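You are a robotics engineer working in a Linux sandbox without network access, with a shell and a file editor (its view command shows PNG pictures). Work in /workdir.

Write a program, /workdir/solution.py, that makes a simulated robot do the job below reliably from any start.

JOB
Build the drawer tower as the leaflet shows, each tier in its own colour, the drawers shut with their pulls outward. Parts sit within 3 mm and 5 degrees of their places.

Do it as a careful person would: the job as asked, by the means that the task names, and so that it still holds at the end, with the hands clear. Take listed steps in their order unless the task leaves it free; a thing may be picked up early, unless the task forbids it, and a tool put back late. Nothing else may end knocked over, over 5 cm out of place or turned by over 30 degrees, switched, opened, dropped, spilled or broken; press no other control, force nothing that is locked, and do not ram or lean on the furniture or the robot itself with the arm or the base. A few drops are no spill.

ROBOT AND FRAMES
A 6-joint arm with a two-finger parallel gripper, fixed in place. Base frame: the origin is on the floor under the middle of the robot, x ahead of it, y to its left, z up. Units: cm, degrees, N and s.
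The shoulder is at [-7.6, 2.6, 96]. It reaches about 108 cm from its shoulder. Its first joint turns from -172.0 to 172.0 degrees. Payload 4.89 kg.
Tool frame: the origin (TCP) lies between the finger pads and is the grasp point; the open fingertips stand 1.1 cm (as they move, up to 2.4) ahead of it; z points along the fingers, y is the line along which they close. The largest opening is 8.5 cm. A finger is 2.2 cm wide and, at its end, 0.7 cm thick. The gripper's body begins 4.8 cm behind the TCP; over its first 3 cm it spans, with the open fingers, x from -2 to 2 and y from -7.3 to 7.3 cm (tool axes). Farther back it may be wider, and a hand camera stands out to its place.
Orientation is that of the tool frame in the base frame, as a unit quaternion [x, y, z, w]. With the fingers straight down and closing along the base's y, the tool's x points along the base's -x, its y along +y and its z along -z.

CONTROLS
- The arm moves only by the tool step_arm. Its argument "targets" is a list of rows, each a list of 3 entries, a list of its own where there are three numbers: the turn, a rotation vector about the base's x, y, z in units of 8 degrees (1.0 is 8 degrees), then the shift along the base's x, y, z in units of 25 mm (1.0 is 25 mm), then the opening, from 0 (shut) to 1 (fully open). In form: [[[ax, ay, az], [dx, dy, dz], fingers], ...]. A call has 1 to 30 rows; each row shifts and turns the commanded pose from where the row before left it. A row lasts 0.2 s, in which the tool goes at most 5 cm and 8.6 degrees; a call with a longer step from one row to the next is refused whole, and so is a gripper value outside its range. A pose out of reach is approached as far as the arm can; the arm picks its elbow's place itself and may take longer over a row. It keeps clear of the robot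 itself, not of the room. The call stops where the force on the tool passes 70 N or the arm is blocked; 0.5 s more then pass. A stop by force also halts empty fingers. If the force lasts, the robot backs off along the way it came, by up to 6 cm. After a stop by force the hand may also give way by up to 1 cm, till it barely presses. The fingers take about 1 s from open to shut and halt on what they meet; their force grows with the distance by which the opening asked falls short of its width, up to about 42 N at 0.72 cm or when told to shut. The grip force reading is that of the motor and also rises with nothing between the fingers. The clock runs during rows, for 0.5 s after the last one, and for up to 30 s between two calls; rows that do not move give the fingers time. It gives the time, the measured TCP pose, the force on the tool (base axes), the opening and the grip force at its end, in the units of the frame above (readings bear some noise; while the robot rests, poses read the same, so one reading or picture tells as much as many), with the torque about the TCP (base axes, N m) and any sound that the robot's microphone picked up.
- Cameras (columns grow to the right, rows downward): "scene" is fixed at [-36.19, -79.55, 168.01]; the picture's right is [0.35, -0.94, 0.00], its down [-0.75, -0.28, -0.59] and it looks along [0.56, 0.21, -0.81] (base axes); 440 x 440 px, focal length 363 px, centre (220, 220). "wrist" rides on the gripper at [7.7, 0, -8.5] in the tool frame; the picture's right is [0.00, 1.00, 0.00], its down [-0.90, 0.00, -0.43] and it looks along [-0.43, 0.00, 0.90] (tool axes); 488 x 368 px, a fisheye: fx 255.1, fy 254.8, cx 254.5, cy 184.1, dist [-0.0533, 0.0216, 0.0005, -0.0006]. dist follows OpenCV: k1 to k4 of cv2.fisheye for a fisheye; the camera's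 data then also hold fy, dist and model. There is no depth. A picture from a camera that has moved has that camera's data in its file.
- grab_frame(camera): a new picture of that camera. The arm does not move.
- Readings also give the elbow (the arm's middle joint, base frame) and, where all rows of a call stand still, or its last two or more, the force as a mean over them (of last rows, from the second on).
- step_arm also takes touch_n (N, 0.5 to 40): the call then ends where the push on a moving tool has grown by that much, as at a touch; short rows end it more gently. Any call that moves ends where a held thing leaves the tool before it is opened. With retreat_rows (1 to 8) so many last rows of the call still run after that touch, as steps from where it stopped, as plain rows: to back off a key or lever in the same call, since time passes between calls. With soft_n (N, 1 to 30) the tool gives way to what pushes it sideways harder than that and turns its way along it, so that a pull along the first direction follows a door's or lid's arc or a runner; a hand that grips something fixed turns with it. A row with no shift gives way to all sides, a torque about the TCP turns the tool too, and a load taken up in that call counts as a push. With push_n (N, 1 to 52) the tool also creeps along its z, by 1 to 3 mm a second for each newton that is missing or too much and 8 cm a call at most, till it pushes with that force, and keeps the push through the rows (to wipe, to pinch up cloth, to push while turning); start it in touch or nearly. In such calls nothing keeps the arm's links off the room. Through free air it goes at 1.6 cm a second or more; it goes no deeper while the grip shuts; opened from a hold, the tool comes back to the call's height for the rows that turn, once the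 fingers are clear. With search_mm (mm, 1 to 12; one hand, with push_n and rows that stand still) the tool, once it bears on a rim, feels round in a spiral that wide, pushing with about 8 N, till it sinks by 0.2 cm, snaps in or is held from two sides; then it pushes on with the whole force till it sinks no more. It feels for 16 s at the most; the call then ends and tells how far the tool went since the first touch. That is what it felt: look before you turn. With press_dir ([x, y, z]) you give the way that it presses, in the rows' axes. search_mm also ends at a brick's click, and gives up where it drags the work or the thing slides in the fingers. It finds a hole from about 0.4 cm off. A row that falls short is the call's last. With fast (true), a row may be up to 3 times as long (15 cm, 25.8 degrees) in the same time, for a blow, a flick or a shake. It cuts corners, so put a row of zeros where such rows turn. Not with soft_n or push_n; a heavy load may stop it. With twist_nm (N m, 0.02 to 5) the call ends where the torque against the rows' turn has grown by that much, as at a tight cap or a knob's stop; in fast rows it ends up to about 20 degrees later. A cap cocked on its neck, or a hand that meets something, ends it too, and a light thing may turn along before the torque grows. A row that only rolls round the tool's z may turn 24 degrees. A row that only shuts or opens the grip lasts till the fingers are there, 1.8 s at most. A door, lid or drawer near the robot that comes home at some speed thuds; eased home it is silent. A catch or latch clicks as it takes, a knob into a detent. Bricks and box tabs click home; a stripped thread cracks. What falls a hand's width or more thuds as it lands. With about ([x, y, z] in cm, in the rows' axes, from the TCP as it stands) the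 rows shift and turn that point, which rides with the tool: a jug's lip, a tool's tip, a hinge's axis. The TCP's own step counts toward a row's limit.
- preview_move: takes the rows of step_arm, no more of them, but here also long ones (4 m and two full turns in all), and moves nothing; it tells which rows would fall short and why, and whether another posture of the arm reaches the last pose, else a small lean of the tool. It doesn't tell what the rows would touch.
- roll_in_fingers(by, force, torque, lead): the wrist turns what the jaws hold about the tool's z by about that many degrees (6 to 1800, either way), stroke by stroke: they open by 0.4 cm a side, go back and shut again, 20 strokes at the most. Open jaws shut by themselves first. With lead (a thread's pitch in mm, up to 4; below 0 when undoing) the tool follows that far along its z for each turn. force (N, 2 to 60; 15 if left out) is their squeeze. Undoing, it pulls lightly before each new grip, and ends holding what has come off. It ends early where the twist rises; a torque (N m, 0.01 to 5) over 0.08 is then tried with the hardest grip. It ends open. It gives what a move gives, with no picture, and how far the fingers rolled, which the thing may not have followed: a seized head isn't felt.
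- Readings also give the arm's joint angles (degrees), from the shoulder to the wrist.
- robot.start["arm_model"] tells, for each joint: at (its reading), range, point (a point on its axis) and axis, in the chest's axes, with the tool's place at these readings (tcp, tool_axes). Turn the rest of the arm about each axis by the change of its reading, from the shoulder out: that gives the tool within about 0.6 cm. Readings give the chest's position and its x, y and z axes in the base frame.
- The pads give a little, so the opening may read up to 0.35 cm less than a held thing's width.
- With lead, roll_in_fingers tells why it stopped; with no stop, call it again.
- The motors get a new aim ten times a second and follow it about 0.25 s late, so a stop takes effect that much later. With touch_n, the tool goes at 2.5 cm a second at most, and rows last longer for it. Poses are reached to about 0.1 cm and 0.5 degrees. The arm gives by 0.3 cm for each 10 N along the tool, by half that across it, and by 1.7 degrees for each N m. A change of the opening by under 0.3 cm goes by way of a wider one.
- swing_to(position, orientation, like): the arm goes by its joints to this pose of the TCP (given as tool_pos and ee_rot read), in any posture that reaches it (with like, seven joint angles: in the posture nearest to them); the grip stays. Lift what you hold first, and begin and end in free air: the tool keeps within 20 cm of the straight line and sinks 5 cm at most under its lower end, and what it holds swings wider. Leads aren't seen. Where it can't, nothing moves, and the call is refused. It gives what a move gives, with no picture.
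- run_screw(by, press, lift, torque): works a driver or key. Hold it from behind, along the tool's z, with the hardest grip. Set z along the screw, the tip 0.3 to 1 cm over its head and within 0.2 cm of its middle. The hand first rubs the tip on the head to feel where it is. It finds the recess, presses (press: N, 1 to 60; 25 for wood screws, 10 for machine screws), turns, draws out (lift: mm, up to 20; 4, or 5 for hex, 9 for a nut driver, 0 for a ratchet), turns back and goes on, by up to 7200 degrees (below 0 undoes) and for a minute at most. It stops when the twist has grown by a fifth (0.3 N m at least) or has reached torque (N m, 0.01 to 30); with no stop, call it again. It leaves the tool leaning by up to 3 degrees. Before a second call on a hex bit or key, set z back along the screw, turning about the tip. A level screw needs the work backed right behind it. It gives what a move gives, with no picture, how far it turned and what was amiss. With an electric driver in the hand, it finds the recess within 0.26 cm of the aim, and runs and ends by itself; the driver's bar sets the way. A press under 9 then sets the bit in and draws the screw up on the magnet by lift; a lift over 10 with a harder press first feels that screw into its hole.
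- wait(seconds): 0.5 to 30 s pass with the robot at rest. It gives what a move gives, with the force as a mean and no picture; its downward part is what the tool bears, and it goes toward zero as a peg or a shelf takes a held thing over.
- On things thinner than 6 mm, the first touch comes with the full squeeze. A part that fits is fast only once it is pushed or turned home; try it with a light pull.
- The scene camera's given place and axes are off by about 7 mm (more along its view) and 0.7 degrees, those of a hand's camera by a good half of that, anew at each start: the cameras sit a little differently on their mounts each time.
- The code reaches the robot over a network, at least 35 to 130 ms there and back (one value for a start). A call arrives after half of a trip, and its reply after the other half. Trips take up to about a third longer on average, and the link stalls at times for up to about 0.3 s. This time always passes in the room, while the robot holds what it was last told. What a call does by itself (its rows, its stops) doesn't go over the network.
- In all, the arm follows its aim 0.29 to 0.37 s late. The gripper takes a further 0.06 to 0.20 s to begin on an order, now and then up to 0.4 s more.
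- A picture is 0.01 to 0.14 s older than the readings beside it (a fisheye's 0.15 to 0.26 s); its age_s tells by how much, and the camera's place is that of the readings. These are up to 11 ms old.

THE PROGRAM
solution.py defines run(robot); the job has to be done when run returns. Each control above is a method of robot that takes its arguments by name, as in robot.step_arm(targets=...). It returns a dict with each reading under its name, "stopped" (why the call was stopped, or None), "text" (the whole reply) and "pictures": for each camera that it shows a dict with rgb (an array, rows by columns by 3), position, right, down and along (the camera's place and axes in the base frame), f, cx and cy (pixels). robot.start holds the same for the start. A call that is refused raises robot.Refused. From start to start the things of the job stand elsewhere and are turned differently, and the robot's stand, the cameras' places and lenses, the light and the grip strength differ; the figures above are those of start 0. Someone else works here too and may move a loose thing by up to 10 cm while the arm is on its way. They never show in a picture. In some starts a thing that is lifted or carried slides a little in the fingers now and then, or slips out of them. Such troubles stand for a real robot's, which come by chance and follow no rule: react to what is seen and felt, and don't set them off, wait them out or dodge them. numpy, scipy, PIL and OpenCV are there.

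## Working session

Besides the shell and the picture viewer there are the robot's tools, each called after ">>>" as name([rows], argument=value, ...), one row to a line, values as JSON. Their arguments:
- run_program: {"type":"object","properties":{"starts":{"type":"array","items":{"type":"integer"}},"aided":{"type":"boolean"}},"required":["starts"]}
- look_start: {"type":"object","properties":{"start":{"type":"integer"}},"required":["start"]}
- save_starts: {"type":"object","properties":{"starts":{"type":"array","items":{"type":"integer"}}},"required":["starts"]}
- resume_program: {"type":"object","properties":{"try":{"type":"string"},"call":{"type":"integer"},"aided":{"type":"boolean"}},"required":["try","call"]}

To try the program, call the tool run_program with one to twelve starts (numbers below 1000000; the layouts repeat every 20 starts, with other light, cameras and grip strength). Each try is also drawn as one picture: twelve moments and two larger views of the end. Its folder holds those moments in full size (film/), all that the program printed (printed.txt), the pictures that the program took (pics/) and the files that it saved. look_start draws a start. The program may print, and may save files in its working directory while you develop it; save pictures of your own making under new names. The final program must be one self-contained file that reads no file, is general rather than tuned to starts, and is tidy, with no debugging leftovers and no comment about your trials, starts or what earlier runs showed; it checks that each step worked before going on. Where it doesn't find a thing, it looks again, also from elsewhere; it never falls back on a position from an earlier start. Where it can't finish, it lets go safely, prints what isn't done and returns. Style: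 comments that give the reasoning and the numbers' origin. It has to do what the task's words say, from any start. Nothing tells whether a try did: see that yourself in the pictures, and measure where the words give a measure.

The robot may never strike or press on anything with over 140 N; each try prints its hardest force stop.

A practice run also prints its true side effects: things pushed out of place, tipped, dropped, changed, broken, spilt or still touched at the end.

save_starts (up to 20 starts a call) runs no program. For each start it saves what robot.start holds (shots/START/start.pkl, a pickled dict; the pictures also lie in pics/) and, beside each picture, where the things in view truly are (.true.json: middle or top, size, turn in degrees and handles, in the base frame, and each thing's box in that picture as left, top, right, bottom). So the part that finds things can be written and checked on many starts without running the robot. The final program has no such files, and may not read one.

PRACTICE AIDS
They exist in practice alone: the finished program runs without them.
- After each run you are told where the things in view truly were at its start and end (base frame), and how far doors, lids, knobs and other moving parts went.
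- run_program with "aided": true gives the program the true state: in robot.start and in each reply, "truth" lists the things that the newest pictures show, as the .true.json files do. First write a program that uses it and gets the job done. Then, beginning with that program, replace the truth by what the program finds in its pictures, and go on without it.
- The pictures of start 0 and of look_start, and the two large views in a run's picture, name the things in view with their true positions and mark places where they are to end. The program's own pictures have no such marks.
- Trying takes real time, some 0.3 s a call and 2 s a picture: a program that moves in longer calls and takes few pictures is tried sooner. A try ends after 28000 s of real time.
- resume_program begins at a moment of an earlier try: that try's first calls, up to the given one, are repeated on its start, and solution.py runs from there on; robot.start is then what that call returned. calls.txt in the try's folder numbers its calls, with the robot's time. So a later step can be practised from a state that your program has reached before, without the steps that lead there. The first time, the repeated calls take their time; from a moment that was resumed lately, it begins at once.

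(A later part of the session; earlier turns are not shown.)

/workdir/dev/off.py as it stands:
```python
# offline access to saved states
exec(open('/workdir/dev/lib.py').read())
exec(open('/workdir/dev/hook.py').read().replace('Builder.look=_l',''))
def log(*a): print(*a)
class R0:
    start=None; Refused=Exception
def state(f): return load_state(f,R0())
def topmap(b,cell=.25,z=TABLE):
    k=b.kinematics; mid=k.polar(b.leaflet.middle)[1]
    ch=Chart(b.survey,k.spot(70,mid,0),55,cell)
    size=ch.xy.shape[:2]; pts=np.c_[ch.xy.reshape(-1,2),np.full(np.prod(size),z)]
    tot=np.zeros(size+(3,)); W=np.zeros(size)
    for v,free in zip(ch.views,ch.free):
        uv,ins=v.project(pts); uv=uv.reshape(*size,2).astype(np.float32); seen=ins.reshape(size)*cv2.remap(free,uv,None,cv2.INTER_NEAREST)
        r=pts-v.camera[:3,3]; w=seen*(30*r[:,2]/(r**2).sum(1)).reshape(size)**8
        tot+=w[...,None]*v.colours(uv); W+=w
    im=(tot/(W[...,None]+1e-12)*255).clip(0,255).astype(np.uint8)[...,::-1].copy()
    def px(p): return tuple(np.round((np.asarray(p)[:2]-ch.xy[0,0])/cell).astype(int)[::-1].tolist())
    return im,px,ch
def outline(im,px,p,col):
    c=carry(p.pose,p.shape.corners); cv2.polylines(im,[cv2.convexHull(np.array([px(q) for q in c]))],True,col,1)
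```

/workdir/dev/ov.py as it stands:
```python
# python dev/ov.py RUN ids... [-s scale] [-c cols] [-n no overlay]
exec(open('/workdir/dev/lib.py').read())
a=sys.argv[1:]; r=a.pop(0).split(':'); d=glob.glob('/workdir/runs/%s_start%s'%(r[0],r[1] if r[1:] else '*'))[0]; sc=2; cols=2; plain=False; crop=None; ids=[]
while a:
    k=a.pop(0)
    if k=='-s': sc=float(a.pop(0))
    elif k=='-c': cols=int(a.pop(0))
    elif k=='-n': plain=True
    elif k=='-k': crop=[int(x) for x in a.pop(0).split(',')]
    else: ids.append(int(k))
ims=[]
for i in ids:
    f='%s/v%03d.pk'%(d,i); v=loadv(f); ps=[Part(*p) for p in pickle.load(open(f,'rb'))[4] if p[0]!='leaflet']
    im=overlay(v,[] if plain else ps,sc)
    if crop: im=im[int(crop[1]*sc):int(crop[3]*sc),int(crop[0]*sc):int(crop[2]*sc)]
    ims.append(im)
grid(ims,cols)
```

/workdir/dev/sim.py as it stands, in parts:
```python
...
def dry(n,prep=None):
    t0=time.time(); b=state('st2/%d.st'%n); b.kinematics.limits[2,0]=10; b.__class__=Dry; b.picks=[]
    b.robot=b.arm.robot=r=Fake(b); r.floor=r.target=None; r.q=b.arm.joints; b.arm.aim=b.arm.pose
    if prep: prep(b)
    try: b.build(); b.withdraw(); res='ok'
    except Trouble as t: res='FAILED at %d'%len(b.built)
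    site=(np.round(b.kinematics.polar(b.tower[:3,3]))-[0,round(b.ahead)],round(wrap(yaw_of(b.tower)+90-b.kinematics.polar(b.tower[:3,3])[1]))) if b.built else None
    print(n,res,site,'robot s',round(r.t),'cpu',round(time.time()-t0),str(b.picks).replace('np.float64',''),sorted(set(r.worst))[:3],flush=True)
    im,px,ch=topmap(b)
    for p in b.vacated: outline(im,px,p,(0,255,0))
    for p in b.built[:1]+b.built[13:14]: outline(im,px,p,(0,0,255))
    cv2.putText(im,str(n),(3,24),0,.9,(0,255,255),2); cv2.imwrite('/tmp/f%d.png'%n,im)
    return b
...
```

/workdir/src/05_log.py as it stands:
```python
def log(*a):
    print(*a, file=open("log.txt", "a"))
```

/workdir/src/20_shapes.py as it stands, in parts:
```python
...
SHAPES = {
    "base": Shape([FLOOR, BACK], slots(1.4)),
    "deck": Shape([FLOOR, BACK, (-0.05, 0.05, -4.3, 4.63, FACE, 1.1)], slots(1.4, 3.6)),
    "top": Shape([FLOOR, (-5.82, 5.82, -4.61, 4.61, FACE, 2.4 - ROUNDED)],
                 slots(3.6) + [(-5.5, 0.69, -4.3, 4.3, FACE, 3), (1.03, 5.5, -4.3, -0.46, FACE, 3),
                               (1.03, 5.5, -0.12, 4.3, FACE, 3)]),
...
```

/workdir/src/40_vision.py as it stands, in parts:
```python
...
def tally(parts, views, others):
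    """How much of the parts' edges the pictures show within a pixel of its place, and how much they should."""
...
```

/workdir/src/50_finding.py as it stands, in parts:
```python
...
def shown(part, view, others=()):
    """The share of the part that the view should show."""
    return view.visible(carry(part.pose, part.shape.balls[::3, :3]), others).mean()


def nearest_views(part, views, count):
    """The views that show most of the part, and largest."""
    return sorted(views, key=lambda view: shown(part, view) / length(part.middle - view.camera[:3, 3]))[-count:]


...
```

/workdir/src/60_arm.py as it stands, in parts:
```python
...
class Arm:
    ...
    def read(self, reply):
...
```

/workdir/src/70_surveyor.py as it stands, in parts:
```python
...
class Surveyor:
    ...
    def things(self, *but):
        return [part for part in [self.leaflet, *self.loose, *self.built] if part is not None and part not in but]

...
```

View /workdir/v/a.png

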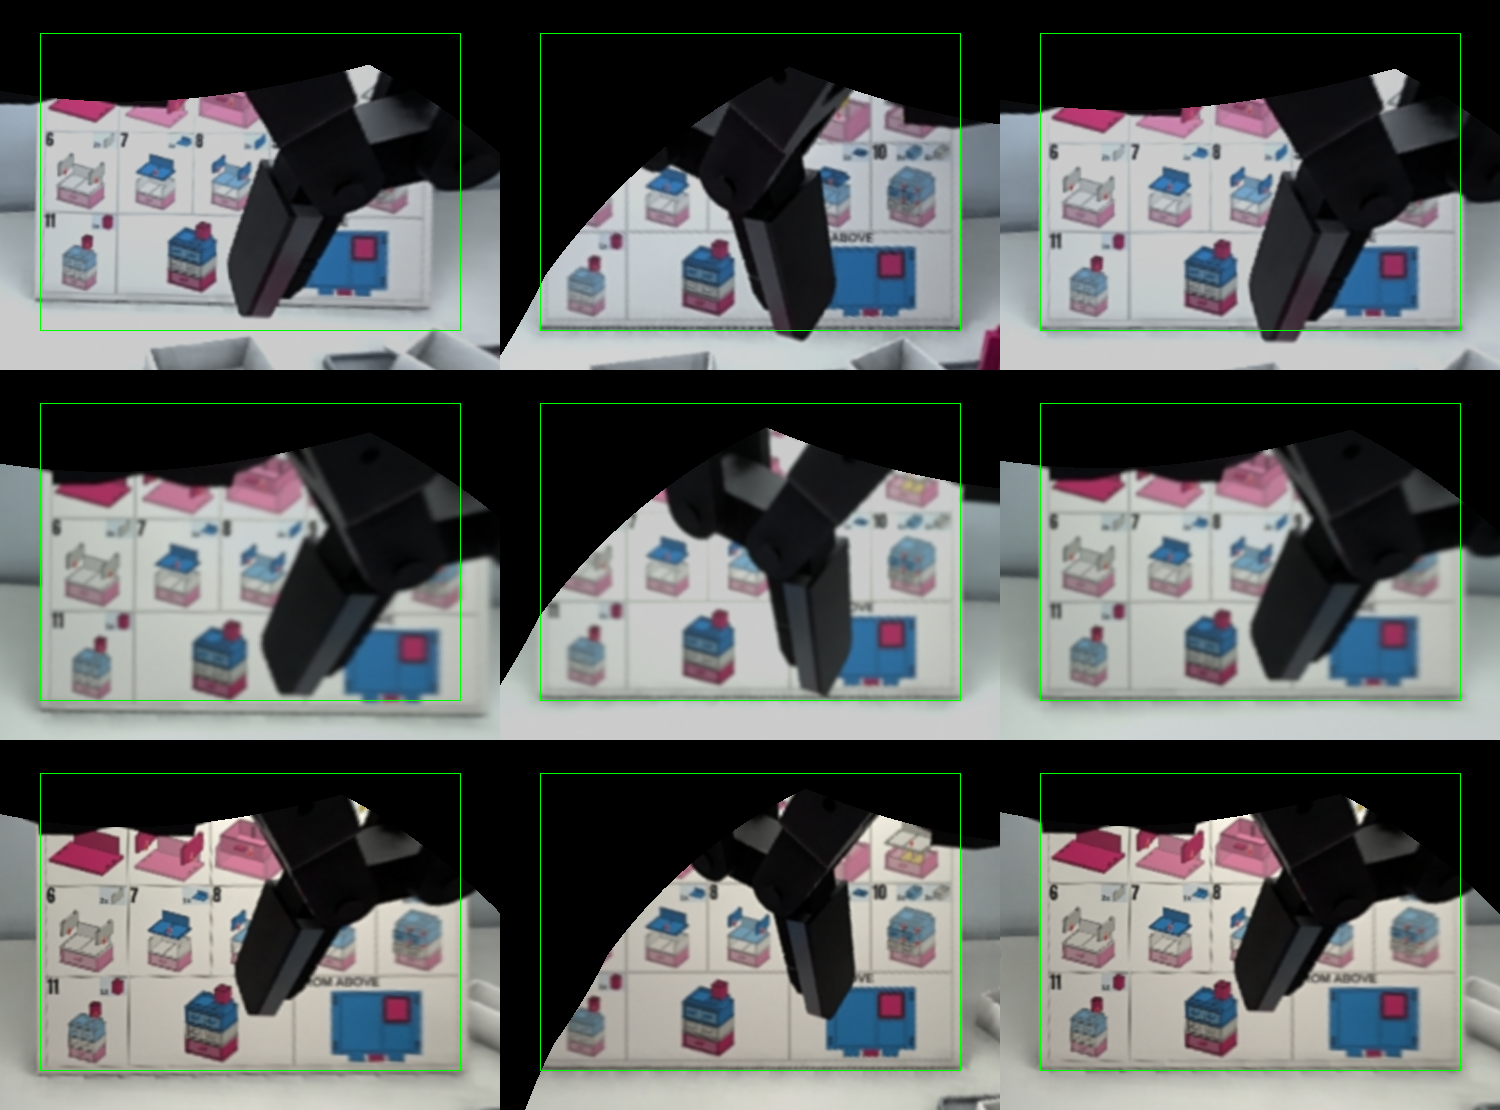

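```bash
cd /workdir; python - <<'E'
import glob,re
for f in sorted(glob.glob('runs/*/log.txt')):
    L=open(f).read().split('\n'); step=''
    for i,l in enumerate(L):
        if l.startswith('STEP'): step=l[:32]
        if 'LOST' in l:
            nxt=[x for x in L[i:i+25] if x.startswith('around')][:1]
            print(f[5:-8],step,'|',L[i-1].split()[0],l[7:62],'|',nxt[0].split('lacking')[1] if nxt else '')
E
ls runs | grep -c start
```

```text
025_start4 STEP 4 ('divider', 'yellow') 281 | gripped [ 50.09 -61.76  84.84] 0.0 stopped in row 7: the held t | 
025_start4 STEP 6 ('deck', 'white') 418.6 c | track [50.36 12.26 88.01] 0.02 stopped in row 8: the held thi | 
028_start3 STEP 5 ('divider', 'yellow') 403 | gripped [ 21.8  -75.48  84.95] 0.0 stopped in row 7: the held t |  []
042_start1006 STEP 0 ('base', 'pink') 62.0 cal | held [ 40.83 -54.6   89.61] 0.01 stopped in row 7: the held  |  []
046_start1101 STEP 9 ('deck', 'blue') 490.8 ca | held [ 69.04 -40.2   92.94] 0.0 stopped in row 8: the held t |  []
046_start1101 STEP 12 ('top', 'blue') 689.3 ca | taken [ 46.62 -38.08  81.89] 0.0 None |  []
046_start1101 STEP 13 ('small drawer', 'white' | taken [ 20.93 -79.18  82.48] 0.0 stopped in row 5: the held t |  []
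046_start1101 STEP 16 ('small drawer', 'blue') | taken [  9.82 -66.82  82.38] 0.01 stopped in row 5: the held  |  []
046_start1110 STEP 14 ('small drawer', 'white' | taken [ 60.78 -40.45  82.45] 0.0 stopped in row 5: the held t |  []
047_start1113 STEP 3 ('wide drawer', 'pink') 2 | held [ 55.39 -51.55  88.15] 0.0 stopped in row 8: the held t |  []
047_start1113 STEP 3 ('wide drawer', 'pink') 2 | held [ 55.17 -57.42  89.92] 0.0 stopped in row 9: the held t |  []
047_start1113 STEP 14 ('small drawer', 'white' | held [ 25.75 -50.12  89.97] 0.0 stopped in row 8: the held t |  [('small drawer', 'white')]
047_start1117 STEP 6 ('deck', 'white') 412.9 c | held [ 59.32 -30.11  87.21] 0.0 stopped in row 8: the held t |  []
142
```

```bash
cd /workdir; sed -n '/STEP 13/,/STEP 15/p' runs/047_start1117/log.txt | grep -v "^place\|edgewise\|lifted\|held\|taken" | cut -c1-150 | head -60; python dev/ov.py 047:1113 107 110 111 112 -c 4 -s 1 -n
```

```text
STEP 13 ('small drawer', 'white') 802.8 call 464
  refit 92 white small drawer 0.91 14.4 [ 0.17 -0.01  0.04  0.    0.   -0.59]
  gripped 5.8 28.5 [ 0.07 -0.17  0.09] [-0.04 -0.01 -0.07 -0.1   0.06  0.14]
  refit 96 white small drawer 0.62 16.0 [-0.02 -0.2  -0.47 -0.   -0.   -0.13]
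STEP 13 ('small drawer', 'white') 855.6 call 490
plan white small drawer 1.5 [-42.48  28.94 117.32 155.97  87.61 -13.71] [-68.    28.09 104.56 142.53  88.41  -9.06]
  refit 97 white small drawer 0.56 16.6 [-0.04 -0.14  0.47  0.   -0.   -1.93]
TROUBLE the white small drawer does not stand as it was last seen call 493 859.9
  track 98 white deck 0.77 [-0.01 -0.12  0.16]
  refit 100 white small drawer 0.83 21.6 [ 0.02  0.02  0.47  0.   -0.    0.37]
around [ 57.15 -27.39  77.  ] 3 lacking []
search: lacking []
plan white small drawer 2.5 [-43.82  28.55 124.3  172.16  84.72 -14.71] [-68.79  26.64 112.65 159.    86.54  -9.55]
  refit 103 white small drawer 0.54 25.0 [ 0.03 -0.25  0.    0.   -0.   -2.65]
TROUBLE the white small drawer does not stand as it was last seen call 507 888.2
  track 104 white deck 0.76 [-0.02 -0.01  0.02]
  refit 106 white small drawer 0.79 26.1 [ 0.04 -0.01 -0.    0.    0.    0.23]
around [ 56.88 -27.23  77.  ] 3 lacking []
search: lacking []
plan white small drawer 2.7 [-42.52  27.64 117.03 154.35  87.5  -14.34] [-68.02  27.38 104.58 141.83  88.37  -9.26]
  refit 109 white small drawer 0.57 27.6 [-0.11 -0.19 -0.    0.   -0.   -2.69]
  gripped 6.03 28.4 [-0.41 -0.27  2.61] [ 0.04  0.04 -0.06  0.07 -0.14 -0.2 ]
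  track 112 white deck 0.66 [0.01 0.03 0.12]
  slid [ 0.07 -9.39  0.26  0.06 -0.06 -0.11] [-1.   1.4  0.3] True
  slid [ 0.21 -9.39  0.39 -0.15  0.12 -0.07] [0.2 0.8 0. ] True
  slid [ 0.01 -9.42  0.45 -0.06  0.07 -0.05] [-0.3  0.6  0.5] True
  slid [ 0.15 -9.17  0.08  0.   -0.01 -0.07] [ 0.3  0.3 -0.7] False
  slid [ 0.06 -8.31  0.14  0.   -0.01 -0.07] [ 0.4 -0.3 -0.3] False
  slid [ 0.08 -3.36  0.15  0.   -0.01 -0.07] [ 0.1 -0.4 -0.7] False
  pushed  0.02 [-0.2 -1.   0.8]
  track 117 white deck 0.69 [-0.06 -0.03  0.12]
  check 117 white small drawer 0.84 [ 0.07  0.02  0.02 -0.08  0.03  0.11] 
STEP 14 ('small drawer', 'white') 1001.3 call 574
  refit 118 white small drawer 0.89 16.8 [-0.02 -0.04  0.04  0.    0.   -0.07]
  gripped 5.78 28.6 [-0.02 -0.14  2.78] [ 0.05  0.02 -0.06 -0.   -0.   -0.12]
  refit 122 white small drawer 0.65 18.7 [ 0.05 -0.06 -0.47 -0.   -0.   -0.42]
STEP 14 ('small drawer', 'white') 1045.3 call 598
plan white small drawer 1.5 [-42.33  29.1  117.06 155.97  88.07 -11.  ] [-73.93  27.86 104.89 142.38  87.33 -15.33]
  refit 123 white small drawer 0.54 19.4 [-0.04 -0.14  0.47  0.   -0.   -1.87]
TROUBLE the white small drawer does not stand as it was last seen call 601 1049.8
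  track 124 white deck 0.75 [ 0.02  0.01 -0.09]
  refit 126 white small drawer 0.76 22.3 [ 0.05 -0.01  0.47  0.    0.    0.25]
around [ 57.32 -27.55  77.  ] 3 lacking []
search: lacking []
plan white small drawer 2.5 [-43.37  28.78 123.94 172.29  85.77 -11.73] [-75.18  26.47 112.76 158.45  84.35 -15.76]
  refit 129 white small drawer 0.49 22.3 [-0.02 -0.25  0.01  0.    0.   -1.46]
TROUBLE the white small drawer does not stand as it was last seen call 615 1078.3
  track 130 white deck 0.78 [-0.    0.01  0.02]
  refit 132 white small drawer 0.7 23.3 [ 0.07 -0.03 -0.    0.    0.   -0.14]
around [ 57.16 -27.45  77.  ] 3 lacking []
search: lacking []
plan white small drawer 2.7 [-42.28  27.88 116.63 154.32  88.06 -11.06] [-73.94  27.31 104.63 141.58  87.34 -15.26]
  refit 135 white small drawer 0.56 25.9 [-0.15 -0.18  0.01  0.   -0.   -1.78]
  gripped 6.09 28.7 [-0.09 -0.21  0.28] [-0.06 -0.06 -0.06 -0.07 -0.05 -0.07]
  track 138 white deck 0.76 [-0.02 -0.02  0.3 ]
  slid [-0.03 -9.45  0.27 -0.07  0.13 -0.18] [-0.5  1.1 -0.4] True
  slid [-0.19 -9.41  0.35  0.2   0.19 -0.1 ] [-0.3  0.6  0.3] True
  slid [-0.07 -9.46  0.47  0.05  0.09 -0.13] [-0.3  1.1 -0.6] True
  slid [-0.11 -9.15  0.03  0.08  0.07 -0.25] [-0.3 -0.4 -1.3] False
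  slid [ 0.16 -8.35  0.1   0.08  0.07 -0.25] [0.2 0.6 0.2] False
```

View /workdir/v/a.png

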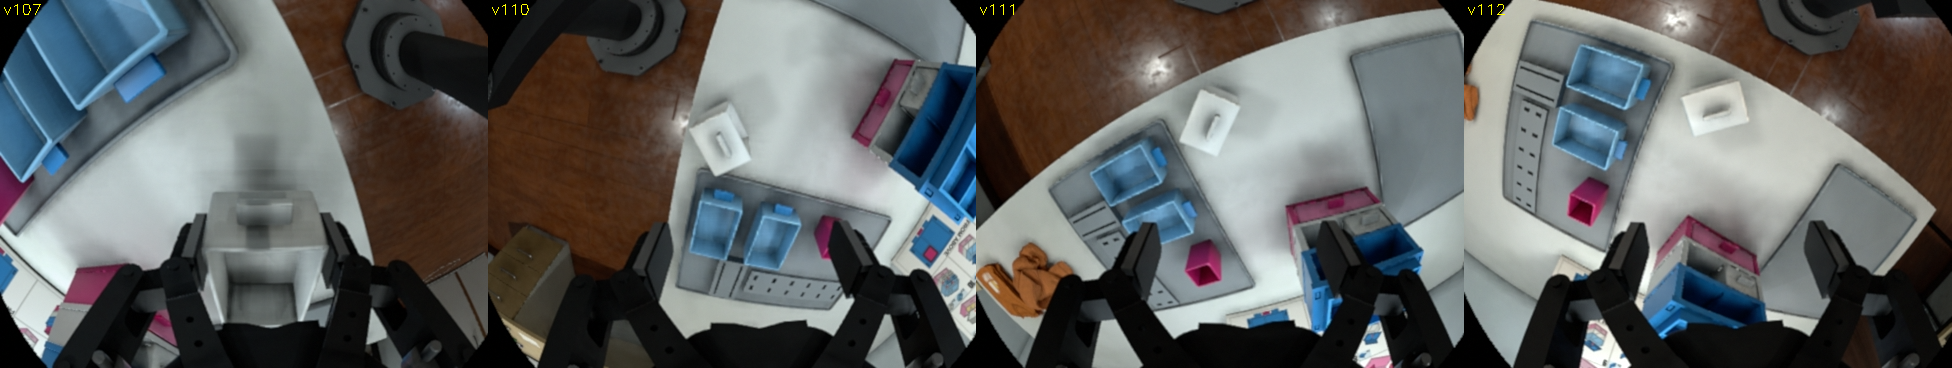

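```bash
cd /workdir; sed -n '/STEP 6/,/STEP 7/p' runs/047_start1117/log.txt | cut -c1-130; python dev/ov.py 047:1117 1 96 100 101 -c 4 -s 1 -n
```

```text
STEP 6 ('deck', 'white') 412.9 call 229
plan white deck 0.0 [-39.62  31.64 104.16 135.8   90.     5.8 ] [-68.8   39.85  79.95 119.8   90.    79.75]
  refit 49 white deck 0.93 49.6 [ 0.01 -0.04 -0.01  0.   -0.   -0.01]
  gripped 0.43 25.6 [-0.18 -0.03  0.15] [ 0.18  0.08  0.03  0.11 -0.04  0.25]
  taken 50 white deck [-0.01  0.05  0.02  0.05  0.02 -0.16]
  lifted 0.43 [-0.11 -0.02 -1.31] 432.2
  held 51 white deck 0.94 0.92 0.97  [0.01 0.01 0.02 0.14 0.07 0.01]
  LOST [ 59.32 -30.11  87.21] 0.0 stopped in row 8: the held thing left the tool; the commanded pose is now the measured one
TROUBLE a part slipped out of the fingers call 243 436.0
  track 52 pink base 0.87 [0.01 0.03 0.19]
  refit 55 blue top 0.87 28.7 [ 0.01 -0.    0.01  0.    0.    0.01]
  refit 56 blue deck 0.94 48.1 [-0.01  0.    0.01 -0.   -0.   -0.02]
around [ 59.32 -30.11  77.  ] 3 lacking []
search: lacking []
plan white deck 0.0 [-38.24  32.22 103.11 135.33  90.     7.02] [-68.79  39.89  79.88 119.77  90.    79.57]
  refit 57 white deck 0.73 5.1 [ 0.02 -0.05 -0.02  0.   -0.   -0.07]
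  gripped 0.4 25.6 [-0.18  0.31  0.25] [ 0.08  0.06  0.07  0.06 -0.15  0.04]
  taken 58 white deck [ 0.05  0.02  0.08  0.41 -0.02 -0.23]
  lifted 0.4 [-0.2   0.18 -1.14] 483.4
  held 59 white deck 0.58 0.57 0.62  [-0.04  0.01  0.04  0.33  0.04  0.02]
  held 60 white deck 0.58 0.58 0.63  [ 0.01 -0.01  0.01  0.05 -0.01  0.1 ]
  track 60 pink base 0.88 [ 0.02 -0.   -0.01]
  held 61 white deck 0.58 0.55 0.6  [-0.03 -0.02  0.01  0.03  0.03  0.09]
  seat [-0.02  0.02 -0.54  0.05  0.1  -0.06] 0.4
  track 62 pink base 0.88 [-0.02 -0.02  0.02]
  check 62 white deck 0.95 [-0.01 -0.05  0.02 -0.09 -0.07 -0.01] 
STEP 7 ('side', 'white') 511.4 call 287
```

View /workdir/v/a.png

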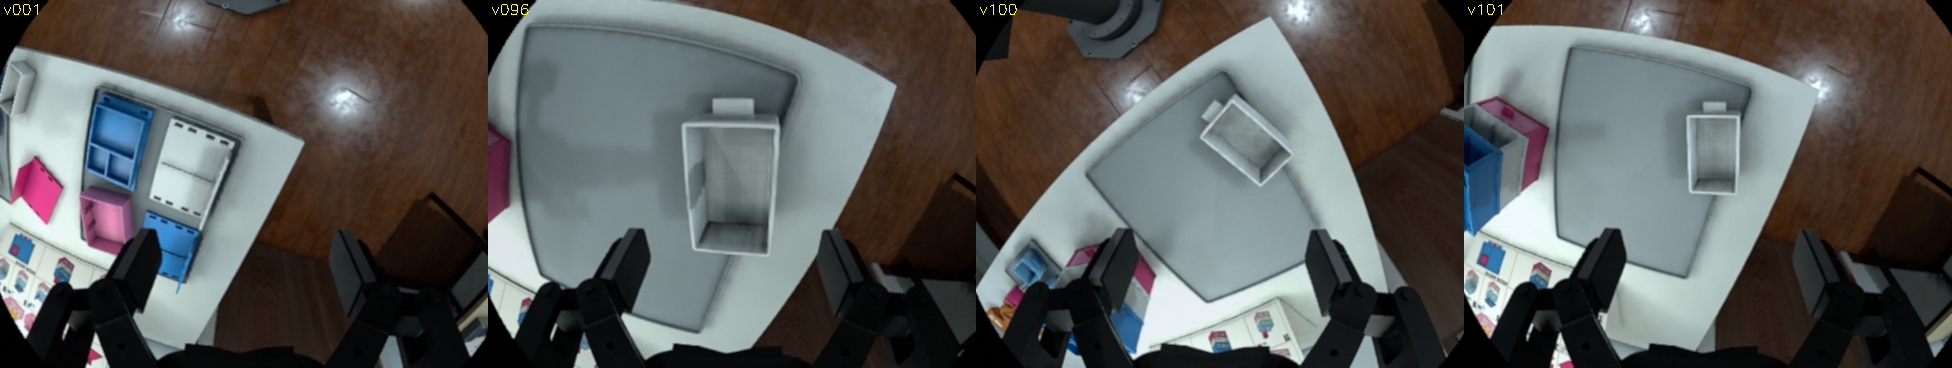

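```bash
cd /workdir
cat > /tmp/w.py <<'E'
exec(open('/workdir/dev/off.py').read())
res=collections.defaultdict(list)
for f in sorted(glob.glob('runs/047_*/s00.st')+glob.glob('runs/046_*/s00.st'))[::2]:
    b=state(f)
    for p in b.loose:
        near=nearest_views(p,b.survey[:8],4)
        h,t=tally([p],near,b.things(p))
        res[p.kind].append((round(t/p.shape.rarity[p.shape.outer].sum(),2), round(max(shown(p,v,b.things(p)) for v in near),2)))
for k,v in res.items(): print(k,round(SHAPES[k].rarity[SHAPES[k].outer].sum(),1),sorted(a for a,_ in v)[:5],np.median([a for a,_ in v]),sorted(a for _,a in v)[:5])
E
python /tmp/w.py | sed 's/np.float64//g'
```

```text
base 66.9 [(0.9), (1.02), (1.14), (1.17), (1.2)] 1.2149999999999999 [(0.96), (1.0), (1.0), (1.0), (1.0)]
deck 87.4 [(0.69), (0.79), (0.81), (0.9), (0.92)] 1.005 [(0.91), (1.0), (1.0), (1.0), (1.0)]
top 90.0 [(1.07), (1.1), (1.16), (1.16), (1.2)] 1.21 [(0.95), (0.95), (1.0), (1.0), (1.0)]
wide drawer 94.9 [(1.05), (1.15), (1.21), (1.21), (1.27)] 1.27 [(1.0), (1.0), (1.0), (1.0), (1.0)]
small drawer 50.4 [(0.77), (0.83), (0.97), (1.02), (1.03)] 1.38 [(1.0), (1.0), (1.0), (1.0), (1.0)]
cup 44.4 [(0.74), (0.87), (0.89), (1.06), (1.19)] 1.19 [(1.0), (1.0), (1.0), (1.0), (1.0)]
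side 55.5 [(0.65), (0.67), (0.67), (0.7), (0.7)] 0.85 [(0.6), (0.6), (0.6), (0.6), (0.65)]
divider 23.1 [(0.37), (0.4), (0.42), (0.45), (0.46)] 0.575 [(1.0), (1.0), (1.0), (1.0), (1.0)]
```

```bash
cd /workdir; wc -l src/*.py
```

```text
     4 src/05_log.py
   126 src/10_geometry.py
   162 src/20_shapes.py
   105 src/30_robot_model.py
   395 src/40_vision.py
   242 src/50_finding.py
   106 src/55_paths.py
   112 src/60_arm.py
    84 src/65_grips.py
   283 src/70_surveyor.py
   127 src/75_planner.py
   473 src/80_builder.py
    12 src/90_run.py
  2231 total
```

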